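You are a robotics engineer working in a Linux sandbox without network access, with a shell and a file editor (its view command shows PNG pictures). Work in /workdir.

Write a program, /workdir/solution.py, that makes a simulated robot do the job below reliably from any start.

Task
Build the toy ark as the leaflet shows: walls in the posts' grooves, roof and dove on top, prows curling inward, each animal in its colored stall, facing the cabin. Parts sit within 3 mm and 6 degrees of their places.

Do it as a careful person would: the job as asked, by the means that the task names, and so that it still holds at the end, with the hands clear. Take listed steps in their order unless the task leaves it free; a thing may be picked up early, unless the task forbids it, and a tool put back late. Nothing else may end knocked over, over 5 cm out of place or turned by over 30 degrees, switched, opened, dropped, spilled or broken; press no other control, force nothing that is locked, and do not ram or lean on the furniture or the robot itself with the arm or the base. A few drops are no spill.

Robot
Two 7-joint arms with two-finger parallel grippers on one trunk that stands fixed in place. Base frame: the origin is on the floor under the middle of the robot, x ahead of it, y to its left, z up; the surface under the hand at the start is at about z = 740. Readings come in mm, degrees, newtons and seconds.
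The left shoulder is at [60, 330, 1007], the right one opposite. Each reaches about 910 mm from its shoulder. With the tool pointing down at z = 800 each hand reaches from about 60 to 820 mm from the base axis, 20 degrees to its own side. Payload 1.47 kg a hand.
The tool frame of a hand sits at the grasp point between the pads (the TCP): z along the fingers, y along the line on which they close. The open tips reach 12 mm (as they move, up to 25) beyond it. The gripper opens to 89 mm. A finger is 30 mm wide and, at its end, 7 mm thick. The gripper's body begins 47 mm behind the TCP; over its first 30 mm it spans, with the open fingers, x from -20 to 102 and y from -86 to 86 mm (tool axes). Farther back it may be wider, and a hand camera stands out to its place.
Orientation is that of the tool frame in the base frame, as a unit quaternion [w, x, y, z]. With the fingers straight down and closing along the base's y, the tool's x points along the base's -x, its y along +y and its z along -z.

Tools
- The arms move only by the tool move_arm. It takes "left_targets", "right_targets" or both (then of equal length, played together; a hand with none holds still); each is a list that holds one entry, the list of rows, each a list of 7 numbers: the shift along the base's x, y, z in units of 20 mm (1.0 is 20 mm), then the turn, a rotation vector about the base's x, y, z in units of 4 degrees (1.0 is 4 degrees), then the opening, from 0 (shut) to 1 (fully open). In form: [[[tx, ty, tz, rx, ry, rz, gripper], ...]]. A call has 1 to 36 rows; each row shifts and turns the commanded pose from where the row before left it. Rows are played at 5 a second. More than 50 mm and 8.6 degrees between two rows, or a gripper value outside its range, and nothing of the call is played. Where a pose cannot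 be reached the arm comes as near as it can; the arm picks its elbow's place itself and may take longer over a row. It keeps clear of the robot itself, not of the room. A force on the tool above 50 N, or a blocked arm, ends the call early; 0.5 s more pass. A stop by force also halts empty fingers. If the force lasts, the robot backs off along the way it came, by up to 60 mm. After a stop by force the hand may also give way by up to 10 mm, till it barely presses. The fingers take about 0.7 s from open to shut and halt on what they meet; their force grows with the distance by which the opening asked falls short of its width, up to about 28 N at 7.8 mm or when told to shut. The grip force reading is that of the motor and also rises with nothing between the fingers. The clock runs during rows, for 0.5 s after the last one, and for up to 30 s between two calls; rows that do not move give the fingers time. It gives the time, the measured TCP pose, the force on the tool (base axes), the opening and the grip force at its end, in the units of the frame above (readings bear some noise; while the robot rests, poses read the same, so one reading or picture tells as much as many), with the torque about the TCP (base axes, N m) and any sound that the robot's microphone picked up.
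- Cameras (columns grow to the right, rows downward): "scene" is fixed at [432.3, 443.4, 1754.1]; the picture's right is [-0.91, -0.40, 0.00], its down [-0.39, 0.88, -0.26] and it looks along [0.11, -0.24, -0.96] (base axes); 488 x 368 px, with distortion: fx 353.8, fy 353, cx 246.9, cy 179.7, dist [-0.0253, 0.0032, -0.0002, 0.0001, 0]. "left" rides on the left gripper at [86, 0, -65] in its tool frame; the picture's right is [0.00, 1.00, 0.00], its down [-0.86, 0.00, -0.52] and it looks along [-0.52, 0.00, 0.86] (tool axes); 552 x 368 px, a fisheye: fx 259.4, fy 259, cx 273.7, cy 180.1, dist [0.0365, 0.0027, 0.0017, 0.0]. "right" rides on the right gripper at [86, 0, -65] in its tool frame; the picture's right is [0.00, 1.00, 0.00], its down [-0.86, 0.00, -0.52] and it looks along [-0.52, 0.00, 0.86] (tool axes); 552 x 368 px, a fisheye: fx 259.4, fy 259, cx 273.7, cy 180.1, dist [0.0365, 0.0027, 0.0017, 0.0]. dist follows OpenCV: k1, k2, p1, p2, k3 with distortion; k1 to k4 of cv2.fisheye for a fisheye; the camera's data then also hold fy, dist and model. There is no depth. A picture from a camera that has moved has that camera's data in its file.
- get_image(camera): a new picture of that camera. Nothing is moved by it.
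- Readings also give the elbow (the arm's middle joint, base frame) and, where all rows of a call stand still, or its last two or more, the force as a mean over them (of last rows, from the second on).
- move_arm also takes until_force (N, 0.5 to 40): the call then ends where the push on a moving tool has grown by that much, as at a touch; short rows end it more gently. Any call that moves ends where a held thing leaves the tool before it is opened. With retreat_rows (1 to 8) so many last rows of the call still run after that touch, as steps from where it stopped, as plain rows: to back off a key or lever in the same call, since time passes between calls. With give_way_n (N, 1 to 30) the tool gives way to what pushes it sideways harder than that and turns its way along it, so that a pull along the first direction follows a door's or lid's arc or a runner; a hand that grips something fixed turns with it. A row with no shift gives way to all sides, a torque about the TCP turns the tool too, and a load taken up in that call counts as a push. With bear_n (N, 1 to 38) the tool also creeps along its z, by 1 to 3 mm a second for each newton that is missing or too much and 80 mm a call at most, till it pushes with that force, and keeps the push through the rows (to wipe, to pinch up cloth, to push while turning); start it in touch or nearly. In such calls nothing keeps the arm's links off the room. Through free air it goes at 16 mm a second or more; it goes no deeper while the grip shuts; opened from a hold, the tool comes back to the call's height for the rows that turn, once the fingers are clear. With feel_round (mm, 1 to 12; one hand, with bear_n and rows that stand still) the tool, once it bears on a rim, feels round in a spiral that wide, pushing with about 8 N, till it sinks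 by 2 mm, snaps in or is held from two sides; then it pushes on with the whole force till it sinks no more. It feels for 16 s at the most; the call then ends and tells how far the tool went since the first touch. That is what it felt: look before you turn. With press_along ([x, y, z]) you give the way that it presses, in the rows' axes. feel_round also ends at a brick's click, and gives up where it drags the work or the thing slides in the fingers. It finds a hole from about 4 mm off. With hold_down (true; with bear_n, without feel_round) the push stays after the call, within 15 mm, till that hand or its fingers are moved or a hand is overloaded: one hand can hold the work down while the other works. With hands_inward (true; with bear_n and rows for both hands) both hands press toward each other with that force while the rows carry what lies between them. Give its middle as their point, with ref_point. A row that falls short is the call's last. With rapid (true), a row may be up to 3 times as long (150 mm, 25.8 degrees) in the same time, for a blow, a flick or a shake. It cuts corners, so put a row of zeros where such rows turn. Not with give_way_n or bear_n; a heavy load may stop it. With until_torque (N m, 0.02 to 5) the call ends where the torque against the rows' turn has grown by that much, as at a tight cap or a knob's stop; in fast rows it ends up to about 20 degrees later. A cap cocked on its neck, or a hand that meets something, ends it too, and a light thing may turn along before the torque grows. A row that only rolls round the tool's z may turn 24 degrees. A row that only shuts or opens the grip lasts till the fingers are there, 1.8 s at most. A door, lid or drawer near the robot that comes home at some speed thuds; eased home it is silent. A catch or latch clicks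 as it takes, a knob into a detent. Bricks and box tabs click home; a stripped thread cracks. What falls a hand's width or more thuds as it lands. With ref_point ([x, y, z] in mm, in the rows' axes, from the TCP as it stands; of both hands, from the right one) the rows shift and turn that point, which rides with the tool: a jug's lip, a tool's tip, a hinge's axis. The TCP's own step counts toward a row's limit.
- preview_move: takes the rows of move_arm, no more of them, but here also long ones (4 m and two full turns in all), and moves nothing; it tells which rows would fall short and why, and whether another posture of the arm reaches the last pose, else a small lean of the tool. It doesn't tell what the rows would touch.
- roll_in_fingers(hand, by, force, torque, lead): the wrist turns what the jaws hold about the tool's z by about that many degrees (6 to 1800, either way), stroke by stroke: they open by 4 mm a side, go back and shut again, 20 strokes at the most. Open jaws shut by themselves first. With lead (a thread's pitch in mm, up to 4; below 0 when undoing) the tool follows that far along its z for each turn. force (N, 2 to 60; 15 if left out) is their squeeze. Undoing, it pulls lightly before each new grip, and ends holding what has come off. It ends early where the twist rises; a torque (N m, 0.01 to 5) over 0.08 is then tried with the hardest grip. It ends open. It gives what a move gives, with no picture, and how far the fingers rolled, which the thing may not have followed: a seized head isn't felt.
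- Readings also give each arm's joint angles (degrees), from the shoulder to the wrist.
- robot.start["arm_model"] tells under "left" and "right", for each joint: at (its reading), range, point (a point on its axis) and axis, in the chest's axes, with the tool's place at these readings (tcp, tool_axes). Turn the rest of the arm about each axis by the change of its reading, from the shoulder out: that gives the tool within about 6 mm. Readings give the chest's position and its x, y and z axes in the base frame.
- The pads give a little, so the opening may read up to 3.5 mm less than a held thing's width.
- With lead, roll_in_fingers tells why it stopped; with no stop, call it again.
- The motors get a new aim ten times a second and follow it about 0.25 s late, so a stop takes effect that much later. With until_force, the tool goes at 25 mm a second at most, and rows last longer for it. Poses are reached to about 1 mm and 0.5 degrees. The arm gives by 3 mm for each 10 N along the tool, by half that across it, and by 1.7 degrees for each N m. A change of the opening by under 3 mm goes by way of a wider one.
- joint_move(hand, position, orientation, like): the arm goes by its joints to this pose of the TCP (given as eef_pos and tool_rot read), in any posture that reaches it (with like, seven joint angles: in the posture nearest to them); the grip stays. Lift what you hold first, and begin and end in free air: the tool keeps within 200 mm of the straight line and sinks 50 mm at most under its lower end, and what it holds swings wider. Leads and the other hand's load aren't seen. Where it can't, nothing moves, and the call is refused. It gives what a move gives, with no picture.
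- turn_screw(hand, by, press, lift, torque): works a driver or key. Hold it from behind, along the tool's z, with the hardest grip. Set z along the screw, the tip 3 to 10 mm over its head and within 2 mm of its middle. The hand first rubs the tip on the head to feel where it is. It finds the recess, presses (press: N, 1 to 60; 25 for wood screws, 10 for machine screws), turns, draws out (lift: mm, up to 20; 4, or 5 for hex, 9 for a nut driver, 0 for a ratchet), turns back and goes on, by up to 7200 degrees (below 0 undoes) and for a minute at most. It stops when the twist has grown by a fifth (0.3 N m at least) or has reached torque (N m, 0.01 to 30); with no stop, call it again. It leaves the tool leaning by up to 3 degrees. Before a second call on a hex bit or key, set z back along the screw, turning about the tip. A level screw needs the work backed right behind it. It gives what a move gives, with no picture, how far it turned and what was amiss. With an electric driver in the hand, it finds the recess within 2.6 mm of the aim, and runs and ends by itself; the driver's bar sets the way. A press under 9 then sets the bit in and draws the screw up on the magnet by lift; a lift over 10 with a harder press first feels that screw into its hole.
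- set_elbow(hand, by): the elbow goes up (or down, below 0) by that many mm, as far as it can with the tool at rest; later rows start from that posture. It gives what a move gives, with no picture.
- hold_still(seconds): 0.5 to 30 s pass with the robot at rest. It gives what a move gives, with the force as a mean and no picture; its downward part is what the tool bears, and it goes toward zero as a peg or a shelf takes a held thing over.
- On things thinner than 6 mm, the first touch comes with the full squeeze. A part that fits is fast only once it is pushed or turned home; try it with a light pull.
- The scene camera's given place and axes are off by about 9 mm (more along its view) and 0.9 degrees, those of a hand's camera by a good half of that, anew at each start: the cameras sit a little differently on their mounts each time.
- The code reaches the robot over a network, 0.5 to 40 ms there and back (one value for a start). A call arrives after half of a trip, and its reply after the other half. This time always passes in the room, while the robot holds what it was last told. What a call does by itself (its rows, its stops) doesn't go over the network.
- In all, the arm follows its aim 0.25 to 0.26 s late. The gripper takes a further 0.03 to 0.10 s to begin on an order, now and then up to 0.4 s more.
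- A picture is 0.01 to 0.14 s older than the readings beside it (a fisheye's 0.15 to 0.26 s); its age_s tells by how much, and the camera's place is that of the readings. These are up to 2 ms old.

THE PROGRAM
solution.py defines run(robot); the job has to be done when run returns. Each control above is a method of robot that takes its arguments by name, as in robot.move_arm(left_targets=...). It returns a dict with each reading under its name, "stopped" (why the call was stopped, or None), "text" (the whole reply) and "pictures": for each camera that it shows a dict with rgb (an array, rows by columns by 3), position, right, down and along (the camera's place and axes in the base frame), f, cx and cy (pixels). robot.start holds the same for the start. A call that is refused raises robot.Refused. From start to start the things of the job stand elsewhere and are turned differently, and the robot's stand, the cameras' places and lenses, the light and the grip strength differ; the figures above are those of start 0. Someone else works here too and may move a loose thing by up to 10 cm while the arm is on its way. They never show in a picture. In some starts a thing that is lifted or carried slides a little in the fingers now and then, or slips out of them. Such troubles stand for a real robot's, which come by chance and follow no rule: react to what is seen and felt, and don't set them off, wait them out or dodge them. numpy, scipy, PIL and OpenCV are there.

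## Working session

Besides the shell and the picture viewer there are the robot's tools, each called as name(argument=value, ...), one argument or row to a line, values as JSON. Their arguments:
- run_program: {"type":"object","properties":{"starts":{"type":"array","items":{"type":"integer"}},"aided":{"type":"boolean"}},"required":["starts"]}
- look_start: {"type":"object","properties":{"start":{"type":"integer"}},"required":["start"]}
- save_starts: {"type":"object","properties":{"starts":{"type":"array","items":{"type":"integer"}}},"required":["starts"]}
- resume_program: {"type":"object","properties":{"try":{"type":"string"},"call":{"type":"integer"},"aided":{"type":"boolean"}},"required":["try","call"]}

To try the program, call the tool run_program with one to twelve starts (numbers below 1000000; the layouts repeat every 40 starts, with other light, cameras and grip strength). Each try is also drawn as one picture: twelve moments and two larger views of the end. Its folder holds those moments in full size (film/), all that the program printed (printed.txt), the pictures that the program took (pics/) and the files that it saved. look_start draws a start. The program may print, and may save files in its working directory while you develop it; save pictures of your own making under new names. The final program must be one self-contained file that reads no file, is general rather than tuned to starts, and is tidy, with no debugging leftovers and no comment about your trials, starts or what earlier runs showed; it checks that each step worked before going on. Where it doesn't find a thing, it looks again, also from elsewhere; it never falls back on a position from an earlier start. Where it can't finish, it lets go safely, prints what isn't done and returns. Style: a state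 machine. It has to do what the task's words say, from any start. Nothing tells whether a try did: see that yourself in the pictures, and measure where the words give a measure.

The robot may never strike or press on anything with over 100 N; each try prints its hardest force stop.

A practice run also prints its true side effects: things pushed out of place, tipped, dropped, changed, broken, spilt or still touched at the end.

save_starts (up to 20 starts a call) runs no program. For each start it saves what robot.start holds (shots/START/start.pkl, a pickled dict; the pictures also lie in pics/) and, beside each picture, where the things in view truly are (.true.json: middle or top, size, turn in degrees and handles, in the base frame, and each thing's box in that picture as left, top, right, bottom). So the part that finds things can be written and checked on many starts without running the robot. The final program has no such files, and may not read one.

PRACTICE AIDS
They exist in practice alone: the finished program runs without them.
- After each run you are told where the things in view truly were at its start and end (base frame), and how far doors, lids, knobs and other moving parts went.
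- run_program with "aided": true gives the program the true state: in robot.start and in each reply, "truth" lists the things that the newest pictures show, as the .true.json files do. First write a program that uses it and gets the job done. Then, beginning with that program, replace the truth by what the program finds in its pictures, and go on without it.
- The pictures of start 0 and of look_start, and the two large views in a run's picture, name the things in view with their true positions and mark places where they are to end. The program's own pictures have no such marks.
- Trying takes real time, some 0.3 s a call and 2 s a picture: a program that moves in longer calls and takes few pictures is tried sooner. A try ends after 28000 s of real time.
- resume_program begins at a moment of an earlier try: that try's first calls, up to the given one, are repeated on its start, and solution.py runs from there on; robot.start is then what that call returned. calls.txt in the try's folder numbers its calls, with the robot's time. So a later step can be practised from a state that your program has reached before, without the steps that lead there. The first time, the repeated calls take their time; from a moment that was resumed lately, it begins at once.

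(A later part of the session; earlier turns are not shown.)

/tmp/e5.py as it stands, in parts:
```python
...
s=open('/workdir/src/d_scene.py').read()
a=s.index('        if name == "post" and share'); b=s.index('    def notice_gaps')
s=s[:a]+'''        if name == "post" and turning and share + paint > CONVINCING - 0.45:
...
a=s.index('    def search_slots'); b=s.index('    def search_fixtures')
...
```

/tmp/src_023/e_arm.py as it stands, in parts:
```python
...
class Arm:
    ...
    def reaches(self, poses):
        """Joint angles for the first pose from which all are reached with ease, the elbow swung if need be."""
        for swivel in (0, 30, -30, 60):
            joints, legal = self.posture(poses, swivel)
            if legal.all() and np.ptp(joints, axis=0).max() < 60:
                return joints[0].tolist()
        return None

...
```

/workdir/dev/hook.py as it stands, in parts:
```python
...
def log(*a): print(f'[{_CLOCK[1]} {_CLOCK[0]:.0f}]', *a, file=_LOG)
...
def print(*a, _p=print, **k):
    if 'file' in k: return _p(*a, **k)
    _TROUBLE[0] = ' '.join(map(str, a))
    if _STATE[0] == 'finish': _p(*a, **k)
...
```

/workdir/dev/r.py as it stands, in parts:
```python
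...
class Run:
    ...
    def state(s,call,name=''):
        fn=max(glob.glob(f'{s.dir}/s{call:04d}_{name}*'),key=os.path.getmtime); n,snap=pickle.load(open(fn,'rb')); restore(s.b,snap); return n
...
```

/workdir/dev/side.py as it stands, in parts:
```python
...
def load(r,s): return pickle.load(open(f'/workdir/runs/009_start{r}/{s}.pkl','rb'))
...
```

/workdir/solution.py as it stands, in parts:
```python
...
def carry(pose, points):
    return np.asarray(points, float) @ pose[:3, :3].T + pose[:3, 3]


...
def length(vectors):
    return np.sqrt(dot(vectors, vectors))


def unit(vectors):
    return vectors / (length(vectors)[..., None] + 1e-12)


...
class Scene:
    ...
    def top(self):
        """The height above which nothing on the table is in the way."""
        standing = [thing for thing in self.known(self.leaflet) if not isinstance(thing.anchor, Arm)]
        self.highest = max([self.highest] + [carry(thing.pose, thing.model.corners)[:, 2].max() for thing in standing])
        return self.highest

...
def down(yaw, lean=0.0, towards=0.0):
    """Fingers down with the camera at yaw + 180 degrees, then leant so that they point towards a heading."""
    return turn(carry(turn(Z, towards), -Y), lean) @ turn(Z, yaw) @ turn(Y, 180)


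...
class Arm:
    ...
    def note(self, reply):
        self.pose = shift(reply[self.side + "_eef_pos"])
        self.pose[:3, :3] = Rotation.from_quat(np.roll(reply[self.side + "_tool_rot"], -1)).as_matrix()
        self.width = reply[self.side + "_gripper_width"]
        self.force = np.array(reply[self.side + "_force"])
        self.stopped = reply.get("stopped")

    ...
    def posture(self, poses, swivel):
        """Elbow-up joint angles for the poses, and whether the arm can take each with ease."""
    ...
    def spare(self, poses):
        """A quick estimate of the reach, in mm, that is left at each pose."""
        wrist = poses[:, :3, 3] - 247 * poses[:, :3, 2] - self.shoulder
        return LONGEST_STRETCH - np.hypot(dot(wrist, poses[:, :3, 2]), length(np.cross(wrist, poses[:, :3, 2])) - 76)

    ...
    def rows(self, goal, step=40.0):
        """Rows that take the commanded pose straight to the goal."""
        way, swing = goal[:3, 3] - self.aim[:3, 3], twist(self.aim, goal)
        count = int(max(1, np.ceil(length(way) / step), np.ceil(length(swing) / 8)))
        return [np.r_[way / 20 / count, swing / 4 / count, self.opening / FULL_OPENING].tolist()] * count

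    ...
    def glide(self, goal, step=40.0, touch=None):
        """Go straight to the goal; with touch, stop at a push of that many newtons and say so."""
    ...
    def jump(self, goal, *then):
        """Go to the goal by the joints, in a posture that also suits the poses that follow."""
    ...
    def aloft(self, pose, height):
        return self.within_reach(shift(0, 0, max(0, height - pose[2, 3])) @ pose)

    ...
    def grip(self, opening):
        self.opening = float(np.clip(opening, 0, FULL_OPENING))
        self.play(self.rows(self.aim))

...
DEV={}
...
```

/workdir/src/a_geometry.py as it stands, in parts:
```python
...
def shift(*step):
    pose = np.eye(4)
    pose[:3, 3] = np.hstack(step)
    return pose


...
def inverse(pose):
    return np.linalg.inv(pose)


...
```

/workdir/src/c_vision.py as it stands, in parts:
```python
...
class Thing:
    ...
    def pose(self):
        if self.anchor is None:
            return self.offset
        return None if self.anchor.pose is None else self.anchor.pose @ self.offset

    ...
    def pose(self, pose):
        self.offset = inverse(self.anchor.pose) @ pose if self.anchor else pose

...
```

```bash
cd /workdir; sed -n '/lion \[495/,/left lion/p' runs/024_start25/log.txt | sed -E 's/ +/ /g'; sed -n '/giraffe \[468/,/right lion/p' runs/024_start25/log.txt | sed -E 's/ +/ /g'; cat dev/h.py | head -120
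```

```text
[78 111] lion [495.2 56.4 739.5] yaw -21.6 up [-0. -0. 1.] 1.30
[78 111] lion [508.9 217.1 739.5] yaw -107.1 up [0. 0. 1.] 1.45
[78 111] sheep [ 543.8 -242.6 739.5] yaw -3.5 up [ 0. -0. 1.] 1.53
[78 111] sheep [528.8 147.8 739.5] yaw 115.2 up [ 0. -0. 1.] 1.45
[78 111] prow [ 487.4 -395.1 745.5] yaw -89.8 up [-0.01 0. 1. ] 1.84
[78 111] prow [ 603.2 -395.1 745.5] yaw -90.1 up [-0. 0. 1.] 1.83
[78 111] roof [ 705.5 -362.3 739.5] yaw -69.5 up [-0. -0. 1.] 1.61
[78 111] dove [ 601.2 -355. 739.5] yaw 104.5 up [-0. 0. 1.] 1.35
[78 111] [array([ 0.12, 0.93, -6.79, -0.41, 0. , -0.16]), array([-2.47, 0.05, 1.21, 0.14, -0.27, 0.33])]
[78 111] ===== left hull [707.2 -32.8 739.5] yaw -93.0 up [-0. 0. 1.] cost 0.9 lean 14 PULL tool [-144. -47. 67.]
[84 147] confirm approach hull True 1.87 [-0.07 -0.41 -0. -0. -0. -0.05] TRUE [ 0.2 -0.3 0.5] yaw 0 tilt 0
[84 147] state drag
[89 156] state search
[103 176] FOUND hull [695.3 -30.9 739.5] yaw -86.3 up [0. 0. 1.] 1.81 False TRUE [-0.3 -0.1 0.5] yaw 0 tilt 0 mine tilt 0
[103 176] search cpu 1 missing []
[103 176] ===== right hull [695.3 -30.9 739.5] yaw -86.3 up [0. 0. 1.] cost 0.9 lean 14 PULL tool [144. -47. 67.]
[108 183] confirm approach hull True 1.76 [-0.25 -0.33 -0. 0. 0. 0.05] TRUE [ 0.1 -0.3 0.5] yaw 0 tilt 0
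[108 183] state drag
[113 191] state search
[126 209] FOUND hull [688.9 -32.4 739.5] yaw -90.2 up [0. 0. 1.] 1.83 False TRUE [0.1 0.4 0.5] yaw 0 tilt 0 mine tilt 0
[126 209] search cpu 1 missing []
[126 209] ===== left hull [688.9 -32.4 739.5] yaw -90.2 up [0. 0. 1.] cost 0.9 lean 14 PULL tool [-144. -47. 67.]
[132 220] confirm approach hull True 1.86 [-0.02 -0. 0. 0. 0. -0.03] TRUE [0.1 0.3 0.5] yaw 0 tilt 0
[132 220] state drag
[137 228] state search
[151 248] FOUND hull [682.1 -31.5 739.5] yaw -86.6 up [0. 0. 1.] 1.82 False TRUE [-0.1 0.5 0.5] yaw -0 tilt 0 mine tilt 0
[151 248] search cpu 1 missing []
[151 248] ===== right elephant [ 565.3 -168.9 739.5] yaw 96.6 up [ 0. -0. 1.] cost 0.8 lean 0 0 -> [ 709. -126. 787.] up [-0. 0. 1.] tool [-6. -0. 44.]
[156 262] confirm approach elephant True 1.52 [ 0.73 0.17 0. 0. -0. 0.29] 
[161 271] INJECT slide [-15.5 -0. -6.74 -0. 24.29 0. ]
[161 271] picked w 0.0 of 14.0 dev [ 0. 0. -0. 0. -0. 0.]
[162 272] STOP move_arm stopped in row 1 (right hand): the held thing left the tool; the commanded pose is now the measured one
[162 272] TEXT move_arm stopped in row 1 (right hand): the held thing left the tool; the commanded pose is now the measured one
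[162 272] SETBACK in transport transport: the right arm was stopped in row 1 (right hand): the held thing left the tool; the commanded pose is now the measured one
[162 272] state recover
[166 278] state search
[178 291] FOUND elephant [ 553.3 -173.9 759.5] yaw 88.0 up [0.03 1. 0.07] 1.59 False mine tilt 86
[178 291] search cpu 8 missing []
[178 291] ===== right elephant [576.1 209.3 739.5] yaw 7.9 up [-0. -0. 1.] cost 2.8 lean 12 12 -> [ 709. -126. 787.] up [-0. 0. 1.] tool [ 4. -0. 48.]
[183 310] confirm approach elephant True 1.68 [-0.37 -0.14 -0. -0. 0. -0.17] 
[188 319] INJECT slide [-1.67 0. -1.11 -0. 3.2 0. ]
[188 319] picked w 14.1 of 14.0 dev [ 0. 0. 0. -0. -0. 0.]
[193 325] confirm align hull True 1.79 [-0.14 0.14 0. -0. -0. 0.06] TRUE [-0.3 0.3 0.5] yaw -1 tilt 0
[193 325] slippage 0.0 
[197 331] glide False [ 0.84 0.42 -4.38 -0.13 -0.27 -0.01] [ 0.4 1.4 -0.4]
[198 332] glide True [ 0.68 -0.57 -4.88 -0.13 -0.27 -0.01] [0.6 0.6 0. ]
[199 335] rub 0.6 [ 0.72 -0.61 -4.99 -0.3 -0.42 -0.03] [-1.4 0.9 4.6]
[200 336] glide True [ 0.68 -0.67 -5. -0.38 -0.5 -0.04] [-0.2 0.2 0.7]
[201 338] rub 1.2 [ 0.63 -0.84 -4.99 -0.21 -0.34 -0.02] [-1.9 0.8 4.8]
[202 340] glide True [ 0.63 -0.84 -4.99 -0.21 -0.34 -0.02] [-0.9 0.8 0.8]
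[202 340] seated at [ 0.63 -0.84 1.51 -0.21 -0.34 -0.02] F [-0.9 0.8 0.8]
[206 345] confirm release elephant True 1.52 [ 0.74 -0.09 -0.02 0.38 -0.55 0.65] 
[206 345] ===== right elephant [ 553.3 -173.9 759.5] yaw 88.0 up [0.03 1. 0.07] cost 5.7 lean 38 48 -> [ 667. -128. 787.] up [-0. 0. 1.] tool [-20. -0. 41.]
[212 357] confirm approach elephant True 1.55 [ 0. 0.43 0.03 -0.03 -0. 0. ] 
[216 365] picked w 13.9 of 14.0 dev [ 0.72 0. -0.83 0. 0.07 0. ]
[221 372] confirm align hull True 1.75 [ 0.34 -0.07 -0. 0. -0. -0.02] TRUE [-0.2 0.7 0.5] yaw 1 tilt 0
[221 372] slippage 0.0 
[225 378] glide True [ 0.65 0.19 -0.62 -0.07 -0.2 0.22] [-0.5 1.2 -0.9]
[226 380] rub 1.0 [ 0.48 -0.2 -6.04 -0.01 -0.42 0.07] [1.4 1.7 1.8]
[227 381] glide True [ 0.43 -0.17 -6.06 -0.08 -0.34 0.04] [0.3 1. 1.2]
[227 381] seated at [ 0.43 -0.17 0.44 -0.08 -0.34 0.04] F [0.3 1. 1.2]
[231 386] confirm release elephant True 1.19 [-0.4 -0.69 -0.03 -1.14 -1.14 -0.32] 
[231 386] ===== left giraffe [536.1 -6.6 739.5] yaw -126.2 up [ 0. -0. 1.] cost 1.4 lean 0 0 -> [697. 65. 787.] up [ 0. -0. 1.] tool [-11. -0. 48.]
[238 400] confirm approach giraffe True 1.65 [-0.31 0.07 0. -0. 0. -0.13] TRUE [-0.7 -0.8 0.5] yaw 0 tilt 0
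[243 408] INJECT slide [ -2.45 0. -11.13 -0. 3.64 -0. ]
[243 408] picked w 13.7 of 14.0 dev [ 0. 0. 0. 0. -0. 0.]
[248 414] confirm align hull True 1.76 [ 0.03 0.07 0. 0. -0. -0.15] TRUE [-0.3 -0.3 0.5] yaw 1 tilt 0
[248 414] slippage -10.5 TRUE [ 0.1 -0.8 -10.7] yaw -0 tilt 4
[248 414] state measure
[265 435] measured [-1.67 -0.12 -9.43 -0.15 3.76 0.13] vs injected [ 0.67 -0.12 1.75 -0.15 0.12 0.13] TRUE [ 0.5 1. -0.9] yaw -0 tilt 4 mine tilt 4 cpu 0.5
[270 443] confirm align hull True 1.87 [-0.06 -0.14 -0. 0. -0. 0.04] TRUE [-0.1 -0.4 0.5] yaw 1 tilt 0
[274 448] glide False [ 0.53 0.06 -4.05 -0.11 -0.3 0.32] [ 0.2 -0.1 -0.1]
[275 450] glide True [ 0.43 0. -5.35 -0.12 -0.3 0.48] [-0.6 -0.2 0.2]
[275 450] seated at [ 0.43 0. 1.15 -0.12 -0.3 0.48] F [-0.6 -0.2 0.2]
[279 455] confirm release giraffe True 1.74 [-0.73 0.67 0.01 0.15 0.19 -0.22] TRUE [-0. -1.1 -0. ] yaw 1 tilt 0
[279 455] ===== left giraffe [468.8 13.9 739.5] yaw 179.8 up [-0. -0. 1.] cost 1.7 lean 12 12 -> [656. 63. 787.] up [ 0. -0. 1.] tool [-14. -0. 51.]
[285 464] confirm approach giraffe True 1.73 [-0.03 0.2 0. 0. 0. -0.32] 
[290 473] INJECT slide [ 9.97 0. 1.41 0. -16.81 -0. ]
[290 473] picked w 14.1 of 14.0 dev [-0. 0. 0. 0. 0. 0.]
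[295 481] confirm align hull True 1.82 [-0.11 0.34 -0. 0. -0. 0.21] TRUE [-0.5 -0.5 0.5] yaw 0 tilt 0
[295 481] slippage 0.0 TRUE [ 42.4 2.2 -65.1] yaw 1 tilt 0
[299 487] glide False [ 0.21 -0.06 -3.22 -0.38 0.16 0.12] [-0.5 -0.4 0. ]
[300 488] glide True [ 0.21 -0.06 -3.22 -0.38 0.16 0.12] [-0.7 -0.7 0.5]
[301 490] rub 0.6 [ 0.2 0.14 -3.3 -0.45 0.08 -0.05] [-2.4 0.9 5.2]
[302 491] glide True [ 0.03 0.25 -3.22 -0.38 0.16 0.12] [ 0.3 0.2 -0.1]
[303 494] rub 1.2 [ 0.14 0.8 -3.3 0.02 0.06 0.09] [-0.8 0.1 3.3]
[304 495] glide True [ 0.05 0.64 -3.22 -0.06 0.15 0.16] [-1. 0. 1.2]
[304 495] state withdraw
[305 496] state measure
[322 515] measured [ 8.86 0.11 3.15 -0.07 -16.74 0.01] vs injected [-0.56 0.11 1.99 -0.06 0.08 0.02] mine tilt 5 cpu 0.7
[331 534] glide True [ 0.6 0.25 2.06 -0.05 -0.38 0.24] [ 0.1 0.4 -0.6]
[335 538] glide True [ 0.78 -0.71 1.88 -0.07 0.19 -0.1 ] [-0.5 -0.7 -0.7]
[335 538] seated at [ 0.78 -0.71 1.88 -0.07 0.19 -0.1 ] F [-0.5 -0.7 -0.7]
[339 543] confirm release giraffe True 1.72 [ 1.54 -0.62 0. 0. 0. 0.09] 
[339 543] ===== left giraffe [470.5 -35.6 739.5] yaw 0.1 up [ 0. -0. 1.] cost 1.7 lean 12 12 -> [656. 63. 787.] up [ 0. -0. 1.] tool [-14. -0. 51.]
[345 551] confirm approach giraffe True 1.63 [-0.5 0.13 -0. 0. 0. 0.02] 
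[349 559] picked w 13.9 of 14.0 dev [ 0.27 0. -0.47 0. 0.07 0. ]
[354 570] confirm align hull True 1.83 [ 0.2 -0.44 0. 0. -0. 0.12] TRUE [-0. -0.3 0.5] yaw 0 tilt 0
[354 570] slippage -2.5 TRUE [ 41.7 2.5 -65. ] yaw 1 tilt 0
[354 570] state measure
[371 589] measured [-2.72 -0.09 -2.57 -0.15 3.83 0.04] vs injected mine tilt 16 cpu 0.6
[376 598] confirm align hull True 1.83 [-0.03 -0.32 -0. -0. -0. -0.08] TRUE [ 0.3 -0.3 0.5] yaw 0 tilt 0
[380 603] glide True [-0.28 -0.31 0.32 0.11 0.06 -0.12] [ 1.2 0.6 -0.1]
[381 606] rub 1.0 [-0.31 0.31 -5.6 0.03 0.14 -0.13] [-0.9 0.8 -0.1]
[382 607] glide True [-0.34 0.39 -5.58 0.11 0.06 -0.12] [-0.3 0.2 0.7]
[382 607] seated at [-0.34 0.39 0.92 0.11 0.06 -0.12] F [-0.3 0.2 0.7]
[386 612] confirm release giraffe True 1.72 [ 0.11 0.97 -0.01 0.54 -0.87 -0.25] TRUE [41.7 1.7 0. ] yaw 1 tilt 0
[386 612] ===== right lion [495.2 56.4 739.5] yaw -21.6 up [-0. -0. 1.] cost 0.9 lean 0 0 -> [ 712. -174. 787.] up [-0. 0. 1.] tool [-6. -0. 42.]
[393 628] confirm approach lion True 1.60 [ 1.11 0.02 0. -0. 0. -0.87] 
[398 637] INJECT slide [ -4.94 -0. -12.61 -0. 7.6 0. ]
[398 637] picked w 13.9 of 14.1 dev [ 0. 0. 0. 0. -0. 0.]
[403 647] confirm align hull True 1.69 [ 0.13 0.26 0. -0. 0. 0.11] TRUE [ 0. -0.1 0.5] yaw 0 tilt 0
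[403 647] slippage -12.0 
[403 647] state measure
[420 666] measured [ -6.1 -0.16 -10.41 0.04 8.29 0.01] vs injected [-1.44 -0.16 2.03 0.04 0.69 0.01] mine tilt 8 cpu 0.4
[425 675] confirm align hull True 1.84 [-0.24 -0.13 0. -0. 0. 0.01] TRUE [ 0.2 -0.4 0.5] yaw 0 tilt 0
[429 681] glide True [ 0.04 -0.08 -2.29 -0.06 0.02 -0. ] [ 0.4 0.4 -0.5]
[430 683] rub 1.0 [ 0.06 -0.11 -2.4 0.02 0.1 0. ] [-1.1 -1. 3.4]
[431 686] rub 1.6 [ 0.14 -0. -2.29 0.27 0.01 -0.14] [ 0.2 -0.4 2.8]
[432 688] rub 2.2 [ 0.31 -0.45 -2.29 0.1 0.01 0.01] [ 0. -0.8 3.7]
[435 691] glide True [-0.24 -0.71 3.89 -0.22 0.19 -0.01] [ 0.3 -0.3 0.4]
[435 691] state withdraw
[436 692] state measure
[453 710] measured [ 0.23 0.11 -2.94 0.09 0.2 0.02] vs injected [-1.24 -0.05 -0.91 0.14 0.89 0.03] mine tilt 8 cpu 0.5
[458 719] confirm align hull True 1.79 [ 0.18 0.27 -0. -0. -0. -0.19] TRUE [-0.1 0.8 0.5] yaw 0 tilt 0
[462 725] glide True [ 0.48 -0.29 -1.01 -0.28 0.07 -0.15] [0.1 1.4 0.6]
[463 728] rub 1.0 [ 0.46 -0.16 -1.1 -0.04 -0.02 -0.13] [-1.6 0.5 2. ]
[464 730] rub 1.6 [ 0.47 -0.34 -1.01 -0.11 0.07 -0.14] [ 0.6 0.3 -0.2]
[465 733] rub 2.2 [ 0.34 -0.51 -1. -0.2 -0.01 -0.14] [1.6 0.1 2.7]
[468 735] glide True [ 0.1 -0.52 4.67 -0.11 0.23 -0.13] [-0.1 0.1 -0.3]
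[468 735] state withdraw
[469 736] state measure
[486 756] measured [-0.58 0.14 -4.3 0.05 0.51 0. ] vs injected [-1.89 0.1 -5.2 0.18 1.4 0.03] mine tilt 9 cpu 0.4
[491 765] confirm align hull True 1.82 [-0.05 -0.3 -0. -0. -0. 0.12] TRUE [0.2 0.8 0.5] yaw 0 tilt 0
[495 770] glide False [ 0.32 0.31 -4.84 0.22 0.07 0.02] [-0.2 -0.2 0. ]
[496 772] glide True [ 0.41 0.11 -5.24 0.22 0.07 0.02] [ 0. -0.5 0.3]
[496 772] seated at [0.41 0.11 1.26 0.22 0.07 0.02] F [ 0. -0.5 0.3]
[500 777] confirm release lion True 1.54 [0.8 0.05 0. 0.31 1.63 0.11] 
[500 777] ===== left lion [508.9 217.1 739.5] yaw -107.1 up [0. 0. 1.] cost 8.3 lean 0 0 -> [464. 0. 739.] STOP up [0. 0. 1.] tool [-12. -0. 47.]
[78 111] giraffe [468.8 13.9 739.5] yaw 179.8 up [-0. -0. 1.] 1.51
[78 111] lion [495.2 56.4 739.5] yaw -21.6 up [-0. -0. 1.] 1.30
[78 111] lion [508.9 217.1 739.5] yaw -107.1 up [0. 0. 1.] 1.45
[78 111] sheep [ 543.8 -242.6 739.5] yaw -3.5 up [ 0. -0. 1.] 1.53
[78 111] sheep [528.8 147.8 739.5] yaw 115.2 up [ 0. -0. 1.] 1.45
[78 111] prow [ 487.4 -395.1 745.5] yaw -89.8 up [-0.01 0. 1. ] 1.84
[78 111] prow [ 603.2 -395.1 745.5] yaw -90.1 up [-0. 0. 1.] 1.83
[78 111] roof [ 705.5 -362.3 739.5] yaw -69.5 up [-0. -0. 1.] 1.61
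[78 111] dove [ 601.2 -355. 739.5] yaw 104.5 up [-0. 0. 1.] 1.35
[78 111] [array([ 0.12, 0.93, -6.79, -0.41, 0. , -0.16]), array([-2.47, 0.05, 1.21, 0.14, -0.27, 0.33])]
[78 111] ===== left hull [707.2 -32.8 739.5] yaw -93.0 up [-0. 0. 1.] cost 0.9 lean 14 PULL tool [-144. -47. 67.]
[84 147] confirm approach hull True 1.87 [-0.07 -0.41 -0. -0. -0. -0.05] TRUE [ 0.2 -0.3 0.5] yaw 0 tilt 0
[84 147] state drag
[89 156] state search
[103 176] FOUND hull [695.3 -30.9 739.5] yaw -86.3 up [0. 0. 1.] 1.81 False TRUE [-0.3 -0.1 0.5] yaw 0 tilt 0 mine tilt 0
[103 176] search cpu 1 missing []
[103 176] ===== right hull [695.3 -30.9 739.5] yaw -86.3 up [0. 0. 1.] cost 0.9 lean 14 PULL tool [144. -47. 67.]
[108 183] confirm approach hull True 1.76 [-0.25 -0.33 -0. 0. 0. 0.05] TRUE [ 0.1 -0.3 0.5] yaw 0 tilt 0
[108 183] state drag
[113 191] state search
[126 209] FOUND hull [688.9 -32.4 739.5] yaw -90.2 up [0. 0. 1.] 1.83 False TRUE [0.1 0.4 0.5] yaw 0 tilt 0 mine tilt 0
[126 209] search cpu 1 missing []
[126 209] ===== left hull [688.9 -32.4 739.5] yaw -90.2 up [0. 0. 1.] cost 0.9 lean 14 PULL tool [-144. -47. 67.]
[132 220] confirm approach hull True 1.86 [-0.02 -0. 0. 0. 0. -0.03] TRUE [0.1 0.3 0.5] yaw 0 tilt 0
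[132 220] state drag
[137 228] state search
[151 248] FOUND hull [682.1 -31.5 739.5] yaw -86.6 up [0. 0. 1.] 1.82 False TRUE [-0.1 0.5 0.5] yaw -0 tilt 0 mine tilt 0
[151 248] search cpu 1 missing []
[151 248] ===== right elephant [ 565.3 -168.9 739.5] yaw 96.6 up [ 0. -0. 1.] cost 0.8 lean 0 0 -> [ 709. -126. 787.] up [-0. 0. 1.] tool [-6. -0. 44.]
[156 262] confirm approach elephant True 1.52 [ 0.73 0.17 0. 0. -0. 0.29] 
[161 271] INJECT slide [-15.5 -0. -6.74 -0. 24.29 0. ]
[161 271] picked w 0.0 of 14.0 dev [ 0. 0. -0. 0. -0. 0.]
[162 272] STOP move_arm stopped in row 1 (right hand): the held thing left the tool; the commanded pose is now the measured one
[162 272] TEXT move_arm stopped in row 1 (right hand): the held thing left the tool; the commanded pose is now the measured one
[162 272] SETBACK in transport transport: the right arm was stopped in row 1 (right hand): the held thing left the tool; the commanded pose is now the measured one
[162 272] state recover
[166 278] state search
[178 291] FOUND elephant [ 553.3 -173.9 759.5] yaw 88.0 up [0.03 1. 0.07] 1.59 False mine tilt 86
[178 291] search cpu 8 missing []
[178 291] ===== right elephant [576.1 209.3 739.5] yaw 7.9 up [-0. -0. 1.] cost 2.8 lean 12 12 -> [ 709. -126. 787.] up [-0. 0. 1.] tool [ 4. -0. 48.]
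[183 310] confirm approach elephant True 1.68 [-0.37 -0.14 -0. -0. 0. -0.17] 
[188 319] INJECT slide [-1.67 0. -1.11 -0. 3.2 0. ]
[188 319] picked w 14.1 of 14.0 dev [ 0. 0. 0. -0. -0. 0.]
[193 325] confirm align hull True 1.79 [-0.14 0.14 0. -0. -0. 0.06] TRUE [-0.3 0.3 0.5] yaw -1 tilt 0
[193 325] slippage 0.0 
[197 331] glide False [ 0.84 0.42 -4.38 -0.13 -0.27 -0.01] [ 0.4 1.4 -0.4]
[198 332] glide True [ 0.68 -0.57 -4.88 -0.13 -0.27 -0.01] [0.6 0.6 0. ]
[199 335] rub 0.6 [ 0.72 -0.61 -4.99 -0.3 -0.42 -0.03] [-1.4 0.9 4.6]
[200 336] glide True [ 0.68 -0.67 -5. -0.38 -0.5 -0.04] [-0.2 0.2 0.7]
[201 338] rub 1.2 [ 0.63 -0.84 -4.99 -0.21 -0.34 -0.02] [-1.9 0.8 4.8]
[202 340] glide True [ 0.63 -0.84 -4.99 -0.21 -0.34 -0.02] [-0.9 0.8 0.8]
[202 340] seated at [ 0.63 -0.84 1.51 -0.21 -0.34 -0.02] F [-0.9 0.8 0.8]
[206 345] confirm release elephant True 1.52 [ 0.74 -0.09 -0.02 0.38 -0.55 0.65] 
[206 345] ===== right elephant [ 553.3 -173.9 759.5] yaw 88.0 up [0.03 1. 0.07] cost 5.7 lean 38 48 -> [ 667. -128. 787.] up [-0. 0. 1.] tool [-20. -0. 41.]
[212 357] confirm approach elephant True 1.55 [ 0. 0.43 0.03 -0.03 -0. 0. ] 
[216 365] picked w 13.9 of 14.0 dev [ 0.72 0. -0.83 0. 0.07 0. ]
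[221 372] confirm align hull True 1.75 [ 0.34 -0.07 -0. 0. -0. -0.02] TRUE [-0.2 0.7 0.5] yaw 1 tilt 0
[221 372] slippage 0.0 
[225 378] glide True [ 0.65 0.19 -0.62 -0.07 -0.2 0.22] [-0.5 1.2 -0.9]
[226 380] rub 1.0 [ 0.48 -0.2 -6.04 -0.01 -0.42 0.07] [1.4 1.7 1.8]
[227 381] glide True [ 0.43 -0.17 -6.06 -0.08 -0.34 0.04] [0.3 1. 1.2]
[227 381] seated at [ 0.43 -0.17 0.44 -0.08 -0.34 0.04] F [0.3 1. 1.2]
[231 386] confirm release elephant True 1.19 [-0.4 -0.69 -0.03 -1.14 -1.14 -0.32] 
[231 386] ===== left giraffe [536.1 -6.6 739.5] yaw -126.2 up [ 0. -0. 1.] cost 1.4 lean 0 0 -> [697. 65. 787.] up [ 0. -0. 1.] tool [-11. -0. 48.]
[238 400] confirm approach giraffe True 1.65 [-0.31 0.07 0. -0. 0. -0.13] TRUE [-0.7 -0.8 0.5] yaw 0 tilt 0
[243 408] INJECT slide [ -2.45 0. -11.13 -0. 3.64 -0. ]
[243 408] picked w 13.7 of 14.0 dev [ 0. 0. 0. 0. -0. 0.]
[248 414] confirm align hull True 1.76 [ 0.03 0.07 0. 0. -0. -0.15] TRUE [-0.3 -0.3 0.5] yaw 1 tilt 0
[248 414] slippage -10.5 TRUE [ 0.1 -0.8 -10.7] yaw -0 tilt 4
[248 414] state measure
[265 435] measured [-1.67 -0.12 -9.43 -0.15 3.76 0.13] vs injected [ 0.67 -0.12 1.75 -0.15 0.12 0.13] TRUE [ 0.5 1. -0.9] yaw -0 tilt 4 mine tilt 4 cpu 0.5
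[270 443] confirm align hull True 1.87 [-0.06 -0.14 -0. 0. -0. 0.04] TRUE [-0.1 -0.4 0.5] yaw 1 tilt 0
[274 448] glide False [ 0.53 0.06 -4.05 -0.11 -0.3 0.32] [ 0.2 -0.1 -0.1]
[275 450] glide True [ 0.43 0. -5.35 -0.12 -0.3 0.48] [-0.6 -0.2 0.2]
[275 450] seated at [ 0.43 0. 1.15 -0.12 -0.3 0.48] F [-0.6 -0.2 0.2]
[279 455] confirm release giraffe True 1.74 [-0.73 0.67 0.01 0.15 0.19 -0.22] TRUE [-0. -1.1 -0. ] yaw 1 tilt 0
[279 455] ===== left giraffe [468.8 13.9 739.5] yaw 179.8 up [-0. -0. 1.] cost 1.7 lean 12 12 -> [656. 63. 787.] up [ 0. -0. 1.] tool [-14. -0. 51.]
[285 464] confirm approach giraffe True 1.73 [-0.03 0.2 0. 0. 0. -0.32] 
[290 473] INJECT slide [ 9.97 0. 1.41 0. -16.81 -0. ]
[290 473] picked w 14.1 of 14.0 dev [-0. 0. 0. 0. 0. 0.]
[295 481] confirm align hull True 1.82 [-0.11 0.34 -0. 0. -0. 0.21] TRUE [-0.5 -0.5 0.5] yaw 0 tilt 0
[295 481] slippage 0.0 TRUE [ 42.4 2.2 -65.1] yaw 1 tilt 0
[299 487] glide False [ 0.21 -0.06 -3.22 -0.38 0.16 0.12] [-0.5 -0.4 0. ]
[300 488] glide True [ 0.21 -0.06 -3.22 -0.38 0.16 0.12] [-0.7 -0.7 0.5]
[301 490] rub 0.6 [ 0.2 0.14 -3.3 -0.45 0.08 -0.05] [-2.4 0.9 5.2]
[302 491] glide True [ 0.03 0.25 -3.22 -0.38 0.16 0.12] [ 0.3 0.2 -0.1]
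[303 494] rub 1.2 [ 0.14 0.8 -3.3 0.02 0.06 0.09] [-0.8 0.1 3.3]
[304 495] glide True [ 0.05 0.64 -3.22 -0.06 0.15 0.16] [-1. 0. 1.2]
[304 495] state withdraw
[305 496] state measure
[322 515] measured [ 8.86 0.11 3.15 -0.07 -16.74 0.01] vs injected [-0.56 0.11 1.99 -0.06 0.08 0.02] mine tilt 5 cpu 0.7
[331 534] glide True [ 0.6 0.25 2.06 -0.05 -0.38 0.24] [ 0.1 0.4 -0.6]
[335 538] glide True [ 0.78 -0.71 1.88 -0.07 0.19 -0.1 ] [-0.5 -0.7 -0.7]
[335 538] seated at [ 0.78 -0.71 1.88 -0.07 0.19 -0.1 ] F [-0.5 -0.7 -0.7]
[339 543] confirm release giraffe True 1.72 [ 1.54 -0.62 0. 0. 0. 0.09] 
[339 543] ===== left giraffe [470.5 -35.6 739.5] yaw 0.1 up [ 0. -0. 1.] cost 1.7 lean 12 12 -> [656. 63. 787.] up [ 0. -0. 1.] tool [-14. -0. 51.]
[345 551] confirm approach giraffe True 1.63 [-0.5 0.13 -0. 0. 0. 0.02] 
[349 559] picked w 13.9 of 14.0 dev [ 0.27 0. -0.47 0. 0.07 0. ]
[354 570] confirm align hull True 1.83 [ 0.2 -0.44 0. 0. -0. 0.12] TRUE [-0. -0.3 0.5] yaw 0 tilt 0
[354 570] slippage -2.5 TRUE [ 41.7 2.5 -65. ] yaw 1 tilt 0
[354 570] state measure
[371 589] measured [-2.72 -0.09 -2.57 -0.15 3.83 0.04] vs injected mine tilt 16 cpu 0.6
[376 598] confirm align hull True 1.83 [-0.03 -0.32 -0. -0. -0. -0.08] TRUE [ 0.3 -0.3 0.5] yaw 0 tilt 0
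[380 603] glide True [-0.28 -0.31 0.32 0.11 0.06 -0.12] [ 1.2 0.6 -0.1]
[381 606] rub 1.0 [-0.31 0.31 -5.6 0.03 0.14 -0.13] [-0.9 0.8 -0.1]
[382 607] glide True [-0.34 0.39 -5.58 0.11 0.06 -0.12] [-0.3 0.2 0.7]
[382 607] seated at [-0.34 0.39 0.92 0.11 0.06 -0.12] F [-0.3 0.2 0.7]
[386 612] confirm release giraffe True 1.72 [ 0.11 0.97 -0.01 0.54 -0.87 -0.25] TRUE [41.7 1.7 0. ] yaw 1 tilt 0
[386 612] ===== right lion [495.2 56.4 739.5] yaw -21.6 up [-0. -0. 1.] cost 0.9 lean 0 0 -> [ 712. -174. 787.] up [-0. 0. 1.] tool [-6. -0. 42.]
import sys,pickle,time,json,glob,os
import numpy as np
np.set_printoptions(precision=2, suppress=True, linewidth=170)
for f in sorted(glob.glob('/workdir/src/*.py')): exec(compile(open(f).read(),f,'exec'))
class Cam(Camera):
    def __init__(s,c=None): s.mount=NOMINAL_MOUNT@nudge(np.array(c if c is not None else [0.]*6))
CAL={35:{'left':[-4.22,-1.88,-0.59,-0.05,0.17,0.68],'right':[-3.77,-6.02,-3.12,-0.25,0.21,0.01]},26:{'left':[1.56,-0.22,-12.15,0.21,0.44,0.06],'right':[2.02,0.88,14.48,-0.25,-0.23,-0.17]}}
def TT(p,R):
    T=shift(p); T[:3,:3]=R; return T
def loadviews(run,cams=None):
    V=[]
    for side in('left','right'):
        fn=f'/workdir/runs/{run}/{side}.pkl'
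        if not os.path.exists(fn): continue
        cam=cams[side] if cams else Cam()
        for e in pickle.load(open(fn,'rb')):
            v=View(e['pic'],TT(e['p'],e['R']),e['w'],cam); v.tag=e['tag']; v.side=side; v.e=e; V.append(v)
    return V
def save(fn,rgb): cv2.imwrite(fn,np.ascontiguousarray(rgb[...,::-1]))
def hcat(ims):
    h=max(i.shape[0] for i in ims); return np.hstack([np.pad(i,((0,h-i.shape[0]),(0,3),(0,0))) for i in ims])
def tile(ims,cols):
    rows=[hcat(ims[i:i+cols]) for i in range(0,len(ims),cols)]; w=max(r.shape[1] for r in rows)
    return np.vstack([np.pad(r,((0,3),(0,w-r.shape[1]),(0,0))) for r in rows])
def overlay(v,things,s=2,crop=None,size=None,gam=.8,others=None):
    x0,y0,x1,y1=0,0,*v.size
    if crop is not None:
        uv=v.project(carry(crop.pose,crop.model.cloud)); c=(uv.min(0)+uv.max(0))/2; r=(uv.max(0)-uv.min(0)).max()/2+8
        x0,y0=np.maximum(c-r,0).astype(int); x1,y1=np.minimum(c+r,v.size).astype(int)
        if x1-x0<5 or y1-y0<5: return np.zeros((10,10,3),'u1')
        s=size/(2*r)
    im=cv2.resize((255*(v.rgb[y0:y1,x0:x1]/255.)**gam).astype('u1'),None,fx=s,fy=s,interpolation=cv2.INTER_CUBIC)
    for t in things:
        if t.pose is None: continue
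        P=carry(t.pose,t.model.edges[:,0]); ok=v.shows(P,[x for x in (others or things) if x.pose is not None],.6)
        for u in (v.project(P[ok])+.5-[x0,y0])*s-.5: cv2.circle(im,tuple((u*16).astype(int)),10 if s<3 else 18,(255,0,255),-1,cv2.LINE_AA,4)
    return im
def mountvec(c):
    D=inverse(NOMINAL_MOUNT)@c.mount; return np.r_[D[:3,3],Rotation.from_matrix(D[:3,:3]).as_rotvec(degrees=True)]
NAMES={'ark hull':'hull','grooved post':'post','ark roof':'roof','curled prow':'prow'}
def truth_thing(t):
    n=NAMES.get(t['name'],t['name'].replace('wooden ',''))
    if n not in MODELS: return None
    th=Thing(n); m=th.model.middle
    th.pose=flat(*t['centre'],t['yaw'])@shift(-m)
    if t['tilt']<3: th.pose[2,3]=t['foot_top_z'][0]
    th.tilt=t['tilt']; return th
def truth_of(start): return [x for x in map(truth_thing,json.load(open(f'/workdir/shots/{start%40}/pics/000_scene.true.json'))['things']) if x]
def desc(t):
    T=t.pose; return f"{t.name} {T[:3,3]} yaw {heading(T[:3,0]):.1f} up {T[:3,2]}"
def runcams(st):
    c,H=pickle.load(open('/workdir/dev/cal.pkl','rb'))[st]; return {k:Cam(v) for k,v in c.items()},H
def rays_of(v,uv):
    m=(np.asarray(uv,float)-v.centre)/v.focal; d=length(m)+1e-9; t=d.copy()
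    for _ in range(8): t=d/np.polyval(v.lens,t*t)
    return np.c_[m*(np.sin(t)/d)[:,None],np.cos(t)]@v.pose[:3,:3].T
RUNS={35:['006_start35','010_start35'],26:['006_start26','010_start26'],**{s:[f'012_start{s}'] for s in (0,1,3,7,11,22,30,32)}}

def learn(V):
    P=np.array([(x,y,740.) for x in range(470,800,6) for y in range(-330,330,6)])
    for c in {id(v.camera):v.camera for v in V}.values():
        c.learn_colours(np.vstack([v.colours(v.project(P[v.shows(P,[])&(length(P-v.eye)<450)])[None])[0] for v in V if v.camera is c and v.tag in('survey','hull')]))
COLS=np.array([(150,220,150),(220,180,120),(120,60,30),(250,240,200),(255,0,0),(255,140,0),(230,230,0),(120,120,170),(255,255,255),(0,130,0),(0,80,255)])
def labels(v):
    E=v.camera.evidence[:,v.codes].astype('f4'); return (COLS[E.argmax(0)]*E.max(0).clip(0,1)[...,None]).astype('u1')

def fit_shape(build,p0,cases,spread,pspread,spans=(6,4,3,2,1.5,1.5,1.5),noise=.4):
    """cases: list of (thing, views, others); build(p)->Model"""
    p=np.array(p0,float); n=len(p); drift=np.zeros(n+6*len(cases)); sp=np.r_[spread,np.tile(pspread,len(cases))]
    for span in spans:
        M=build(p); D=[]
        for k in range(n):
            for eps in (1e-3,-1e-3,1e-4):
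                q=p.copy(); q[k]+=eps; M2=build(q)
                if M2.edges.shape==M.edges.shape: break
            D.append((M2.edges[:,0]-M.edges[:,0])/eps if M2.edges.shape==M.edges.shape else 0*M.edges[:,0])
        D=np.array(D); J=[];O=[];tot=0
        for c,(t,views,others) in enumerate(cases):
            t.model=M
            for v in views:
                m,idx,cnt=match_edges(v,t,others,span); tot+=cnt
                j=np.zeros((len(m),len(drift)))
                j[:,:n]=np.einsum('kij,ij->ik',D[:,idx]@t.pose[:3,:3].T,m[:,3:6])*m[:,7:]
                j[:,n+6*c:n+6*c+6]=levers(m,shift(t.pose[:3,3])); J.append(j); O.append(m[:,6]*m[:,7])
        J=np.vstack(J);O=np.concatenate(O)
        step=solve(J,O,sp,drift,noise*span); I=np.eye(len(sp)); drift+=step; p+=step[:n]
        for c,(t,_,_) in enumerate(cases):
            f=shift(t.pose[:3,3]); t.pose=f@nudge(step[n+6*c:n+6*c+6])@inverse(f)@t.pose
    M=build(p)
    for t,_,_ in cases: t.model=M
    return p,np.sqrt(np.diag(np.linalg.inv(I)))[:n],(np.abs(O-J@step)<.7).sum()/tot
def rectify(v,o,a,b,ra,rb,res=.2,step=10,gam=.8):
    A,B=np.meshgrid(np.arange(ra[0],ra[1],res),np.arange(rb[1],rb[0],-res))
    im=v.colours(v.project(np.asarray(o,float)+A[...,None]*a+B[...,None]*b)).clip(0,255); im=(255*(im/255.)**gam).astype('u1')
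    for x in range(int(np.ceil(ra[0]/step))*step,int(ra[1]),step):
        c=int((x-ra[0])/res); im[::4,c]=(0,255,255); cv2.putText(im,str(x),(c+1,10),0,.33,(255,0,255),1)
    for y in range(int(np.ceil(rb[0]/step))*step,int(rb[1]),step):
        c=min(int((rb[1]-y)/res),len(im)-1); im[c,::4]=(0,255,255); cv2.putText(im,str(y),(1,c-1),0,.33,(255,0,255),1)
    return im
class FakeRobot:
    def __init__(s,st): s.start=pickle.load(open(f'/workdir/shots/{st%40}/start.pkl','rb'))
def load_scene(st):
    th,c=pickle.load(open(f'/workdir/dev/scene{st}.pkl','rb')); cams={k:Cam(v) for k,v in c.items()}
    V=sum([loadviews(r,cams) for r in RUNS[st]],[]); learn(V); S=Scene()
    for n,p in th: [t for t in S.missing() if t.name==n][0].pose=p
    S.rack.model=MODELS['rack']; S.table=S.hull.pose[2,3]
    if os.path.exists(f'/workdir/dev/top{st}.pkl'): S.tabletop=pickle.load(open(f'/workdir/dev/top{st}.pkl','rb'))
    return S,V
```

```bash
cd /workdir; cat > /tmp/a1.py <<'EOF'
exec(open('/workdir/dev/r.py').read())
import re
for run in sorted(glob.glob('/workdir/runs/02[34]_*')):
    L=[l for l in open(run+'/log.txt') if 'REFUSED' in l]
    if not L: continue
    R=Run(run.split('/')[-1]); calls=sorted((int(f[1:5]),f[6:-4]) for f in os.listdir(run) if re.match(r's\d{4}_',f)); done=set()
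    for l in L[:6]:
        c=int(l[1:].split()[0]); s=[x for x in calls if x[0]<=c and x[1] in('transport','approach','measure','search','inspect','survey')][-1]
        if s in done: continue
        done.add(s); R.state(*s); m=R.b.move
        if s[1]=='transport':
            tool=m.place.pose@inverse(m.thing.offset); a=m.arm
            print(run[-11:],c,s[1],a.side,'from',np.round(a.reaches([a.aim]) or [0]),'to',np.round(a.reaches([shift(m.place.rise*Z)@tool,tool]) or [0]),tool[:3,3].round(), tool[:3,2].round(1))
        else: print(run[-11:],c,s[1])
print(R.b.arms[0].ranges.T)
EOF
python /tmp/a1.py
```

```text
/023_start0 609 transport left from [ 34.  31.   0.  95. -15.  52. -95.] to [ 11.  40.   0.  54.  11.  85. 101.] [699. 164. 944.] [-0.  -0.2 -1. ]
/023_start1 322 transport left from [ -28.   22.   30.  115.  -26.   24. -160.] to [ 24.  54.   0.  42.  23.  74. 111.] [700. -41. 865.] [ 0.  -0.4 -0.9]
/023_start1 668 transport right from [ -17.   57.   30.   56.  -30.   62. -162.] to [ 21.  38.   0.  62.  12.  76. 107.] [664. -51. 923.] [-0.   0.2 -1. ]
/023_start2 209 transport left from [ -64.   35.   60.  118.  -76.   20. -130.] to [17. 56.  0. 43. 36. 73. 98.] [730.  -5. 866.] [-0.  -0.6 -0.8]
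/023_start2 534 transport right from [ 16.  28.   0. 100. -46.  73. 129.] to [ 29.  63.   0.  41.  46.  59. -79.] [698. 157. 850.] [ 0.   0.7 -0.7]
/023_start2 559 transport right from [   3.   30.    0.   96.   -7.   43. -150.] to [ 19.  45.   0.  50.  11.  81. 109.] [693. -60. 923.] [ 0.   0.2 -1. ]
/023_start2 583 transport right from [ -40.    1.   30.  146.  -22.   10. -151.] to [ 20.  46.   0.  48.  23.  78. 108.] [694.  -9. 946.] [ 0.   0.4 -0.9]
023_start24 285 transport left from [ -59.   34.   60.  118.  -80.   22. -121.] to [19. 55.  0. 44. 36. 72. 99.] [719. -30. 866.] [-0.  -0.6 -0.8]
023_start25 251 transport left from [ -59.   35.   60.  119.  -80.   21. -121.] to [ 19.  50.   0.  54.  36.  66. 100.] [718. -21. 866.] [ 0.  -0.6 -0.8]
023_start25 679 transport right from [   1.   36.    0.   84.  -13.   57. -103.] to [ 22.  47.   0.  47.  12.  82. 107.] [682. -32. 922.] [-0.   0.2 -1. ]
023_start36 257 transport left from [ -7.   8.   0. 126.  11.  37. 138.] to [  27.   48.    0.   57.   -6.   64. -154.] [713.  14. 855.] [ 0.2 -0.  -1. ]
023_start36 307 transport left from [ -56.   34.   60.  118.  -82.   23. -117.] to [19. 56.  0. 43. 36. 73. 98.] [714. -32. 866.] [-0.  -0.6 -0.8]
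023_start36 480 transport right from [ 40.  48.   0.  64.   9.  59. 133.] to [ 21.  50.   0.  51. -11.  85. -64.] [ 694. -132.  858.] [-0.  -0.2 -1. ]
023_start36 655 transport right from [ -24.   69.   60.   49.  -58.   72. -161.] to [ 18.  37.   0.  64.  12.  75. 109.] [676. -83. 923.] [ 0.   0.2 -1. ]
/023_start5 391 transport left from [ 45.  43.   0.  73.   4.  52. 162.] to [ 25.  42.   0.  64. -11.  80. -63.] [660. 100. 858.] [ 0.   0.2 -1. ]
/023_start6 112 transport left from [ 18.  54.   0.  60.  16.  46. 141.] to [   2.    0.    0.  141.  -36.   22. -117.] [536. 325. 804.] [ 0.4  0.2 -0.9]
/023_start6 616 transport right from [ -12.   36.   30.  102.  -64.   19. -122.] to [ 29.  46.   0.  56.  35.  62. 109.] [665. 119. 924.] [ 0.   0.6 -0.8]
/023_start8 430 transport left from [ 42.  25.   0. 105. -15.  48. -99.] to [ 15.  51.   0.  53.  12.  73. 100.] [724. 104. 837.] [-0.  -0.2 -1. ]
/023_start9 89 transport left from [ -5.   7.   0. 127.   8.  36. 149.] to [  29.   54.    0.   47.   -7.   69. -147.] [715.  -8. 857.] [ 0.2  0.  -1. ]
/023_start9 520 transport left from [ 42.  63.   0.  48.  49.  46. -76.] to [ 25.  53.   0.  53. -39.  97. 121.] [678. 218. 850.] [-0.   0.7 -0.7]
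/024_start0 257 transport left from [  17.    6.    0.  144. -115.   35.  146.] to [ -19.   24.   30.  110.  -51.   19. -130.] [707. 218. 859.] [ 0.6  0.  -0.8]
/024_start2 114 transport right from [ 46.  54.   0.  53.  16.  65. 115.] to [  23.   45.    0.   63.   -5.   61. -154.] [726. -70. 855.] [ 0.2 -0.  -1. ]
/024_start2 308 transport left from [ -65.   35.   60.  119.  -81.   17. -126.] to [17. 57.  0. 41. 36. 74. 98.] [729.  -6. 866.] [-0.  -0.6 -0.8]
/024_start2 315 transport left from [  7. -11.   0. 119.  -0.  71.   7.] to [17. 57.  0. 41. 36. 74. 98.] [729.  -6. 866.] [-0.  -0.6 -0.8]
024_start22 237 transport right from [ 49.  56.   0.  52.  24.  63. 107.] to [  23.   33.    0.   86.  -14.   39. -150.] [719. -81. 857.] [ 0.4  0.  -0.9]
024_start36 405 transport left from [ 29.   9.   0. 106.   0.  65.  64.] to [  24.   29.    0.  104. -101.   17.  -66.] [684.  56. 826.] [ 0.8 -0.  -0.6]
024_start39 163 transport right from [ 48.  39.   0.  79.   9.  53. 138.] to [  29.   47.    0.   59.   -7.   64. -148.] [701.  -1. 855.] [ 0.2 -0.  -1. ]
/024_start5 228 transport right from [ 29.   8.   0. 106.  -0.  65.  64.] to [ 38.  43.   0.  82. -58.  27. -95.] [680. 110. 825.] [ 0.7  0.1 -0.7]
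/024_start5 359 transport left from [  57.   41.    0.   80.  -11.   51. -128.] to [16. 33.  0. 84. 13. 61. 99.] [658. 121. 837.] [-0.  -0.2 -1. ]
/024_start5 516 transport left from [ 29.   8.   0. 103.  -0.  70.  64.] to [  46.   49.    0.   67.  -50.   42. -102.] [ 655. -176.  846.] [ 0.7  0.  -0.7]
/024_start6 377 search
[[-175. -116. -175.   -3. -175.  -95. -175.]
 [ 175.  118.  175.  181.  175.  178.  175.]]
```

```bash
cd /workdir; cat > /tmp/a2.py <<'EOF'
exec(open('/workdir/dev/r.py').read())
R=Run('024_start2'); R.state(315,'transport'); m=R.b.move; a=m.arm
tool=m.place.pose@inverse(m.thing.offset); goal=shift(m.place.rise*Z)@tool
hang=length(carry(m.thing.offset,m.thing.model.corners)).max(); h=R.S.top()+35+max(hang,35); g=a.aloft(goal,h)
print(h,goal[:3,3],g[:3,3],a.spare(np.array([g,goal,tool])),a.reaches([g,goal,tool]),a.reaches([g]),a.posture(g,0))
pickle.dump((g,goal,tool),open('/tmp/a2.pkl','wb'))
EOF
python /tmp/a2.py
cat > /tmp/cfg_a.py <<'EOF'
def _first(b):
    g,goal,tool=pickle.load(open('/tmp/a2.pkl','rb')); a=b.arms[0]; r=b.robot
    b.arms[1].jump(b.arms[1].parking); hub=shift(480,280,1020)@down(180); a.grip(6)
    def jm(p,like):
        o=np.roll(Rotation.from_matrix(p[:3,:3]).as_quat(),1).tolist()
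        try:
            rep=r.joint_move(hand='left',position=p[:3,3].tolist(),orientation=o,**({'like':like} if like else {})); a.note(rep); a.aim=p
            log('OK',np.round(rep['left_joint angles']),rep['left_elbow'],rep['clock']); return True
        except r.Refused as e: return False
    def home(): jm(hub,a.reaches([hub]))
    home()
    log('plain like'); jm(g,a.reaches([g,goal,tool])) and home()
    log('no like'); jm(g,None) and home()
    inw=unit((a.shoulder-g[:3,3])*[1,1,0])
    for d in (10,25,50,100):
        p=shift(inw*d)@g; log('drawn in',d,np.round(a.reaches([p])))
        if jm(p,a.reaches([p])):
            log('  then goal'); jm(g,a.reaches([g])); 
            a.glide(g); log('  glide',a.pose[:3,3],a.stopped); home()
    p=shift(hub[:3,3]-g[:3,3])@g; log('hub with goal turn',a.reaches([p])); jm(p,a.reaches([p])); log(' then goal'); jm(g,a.reaches([g]))
    log(r.preview_move(left_targets=[a.rows(g)])['text'])
    rep=r.move_arm(left_targets=[a.rows(g)]); log(rep['text'])
    raise SystemExit
DEV['first']=_first
EOF
python tools/build.py "$(cat /tmp/cfg_a.py)"; tail -3 solution.py | cut -c1-100; cat tools/build.py
```

```text
992.9669727909633 [729.49  -6.2  957.52] [722.34  -2.61 992.97] [ 0.16  1.02 14.32] [16.56128480372015, 54.23326684252318, 0.0, 40.42884631233523, 35.517894484453194, 77.1783335430813, 99.8533297447675] [16.56128480372015, 54.23326684252318, 0.0, 40.42884631233523, 35.517894484453194, 77.1783335430813, 99.8533297447675] (array([[16.56, 54.23,  0.  , 40.43, 35.52, 77.18, 99.85]]), array([ True]))
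2070 lines
    rep=r.move_arm(left_targets=[a.rows(g)]); log(rep['text'])
    raise SystemExit
DEV['first']=_first
import sys,glob
src=''.join(open(f).read().rstrip('\n')+'\n\n' for f in sorted(glob.glob('/workdir/src/*.py'))).rstrip('\n')+'\n'
if sys.argv[1:2]!=['final']:
    src='import os\nos.environ["OMP_NUM_THREADS"]=os.environ["OPENBLAS_NUM_THREADS"]="1"\n'+src+open('/workdir/dev/hook.py').read()+'\nDEV={}\n'+(sys.argv[1] if len(sys.argv)>1 else '')+'\n'
compile(src,'solution.py','exec'); open('/workdir/solution.py','w').write(src); print(len(src.splitlines()),'lines')
```

run_program(
  starts=[2],
)

```text
start 2: the program ran to its end; ended at 51 s after 27 calls; force stops 0; side effects: none; picture: runs/025_start2/film.png
truly, at the start (base frame, mm): ark hull middle [699.0, -13.0, 767.0], turned -87.0 degrees; grooved post middle [482.0, 364.0, 783.0], turned -91.0 degrees; grooved post middle [531.0, 233.0, 783.0], turned 14.0 degrees; grooved post middle [569.0, 378.0, 783.0], turned 14.0 degrees; grooved post middle [475.0, 323.0, 783.0], turned 65.0 degrees; door wall middle [675.0, 296.0, 782.0], turned 0.0 degrees; window wall middle [675.0, 372.0, 782.0], turned 0.0 degrees; end wall middle [675.0, 334.0, 782.0], turned 0.0 degrees; end wall middle [675.0, 258.0, 782.0], turned 0.0 degrees; ark roof middle [735.0, -331.0, 765.0], turned 157.0 degrees; curled prow middle [487.0, -349.0, 781.0], turned -90.0 degrees; curled prow middle [603.0, -349.0, 781.0], turned -90.0 degrees; wooden dove middle [523.0, -398.0, 765.0], turned 162.0 degrees; wooden sheep middle [567.0, 174.0, 759.0], turned -167.0 degrees; wooden sheep middle [566.0, -276.0, 759.0], turned 55.0 degrees; wooden giraffe middle [527.0, 284.0, 780.0], turned -107.0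 degrees
truly, at the end (base frame, mm): ark hull middle [699.0, -13.0, 767.0], turned -87.0 degrees; grooved post middle [482.0, 364.0, 783.0], turned -91.0 degrees; grooved post middle [531.0, 233.0, 783.0], turned 14.0 degrees; grooved post middle [569.0, 378.0, 783.0], turned 14.0 degrees; grooved post middle [475.0, 323.0, 783.0], turned 65.0 degrees; door wall middle [675.0, 296.0, 782.0], turned 0.0 degrees; window wall middle [675.0, 372.0, 782.0], turned 0.0 degrees; end wall middle [675.0, 334.0, 782.0], turned 0.0 degrees; end wall middle [675.0, 258.0, 782.0], turned 0.0 degrees; ark roof middle [735.0, -331.0, 765.0], turned 157.0 degrees; curled prow middle [487.0, -349.0, 781.0], turned -90.0 degrees; curled prow middle [603.0, -349.0, 781.0], turned -90.0 degrees; wooden dove middle [523.0, -398.0, 765.0], turned 162.0 degrees; wooden sheep middle [567.0, 174.0, 759.0], turned -167.0 degrees; wooden sheep middle [566.0, -276.0, 759.0], turned 55.0 degrees; wooden giraffe middle [527.0, 284.0, 780.0], turned -107.0 degrees
```

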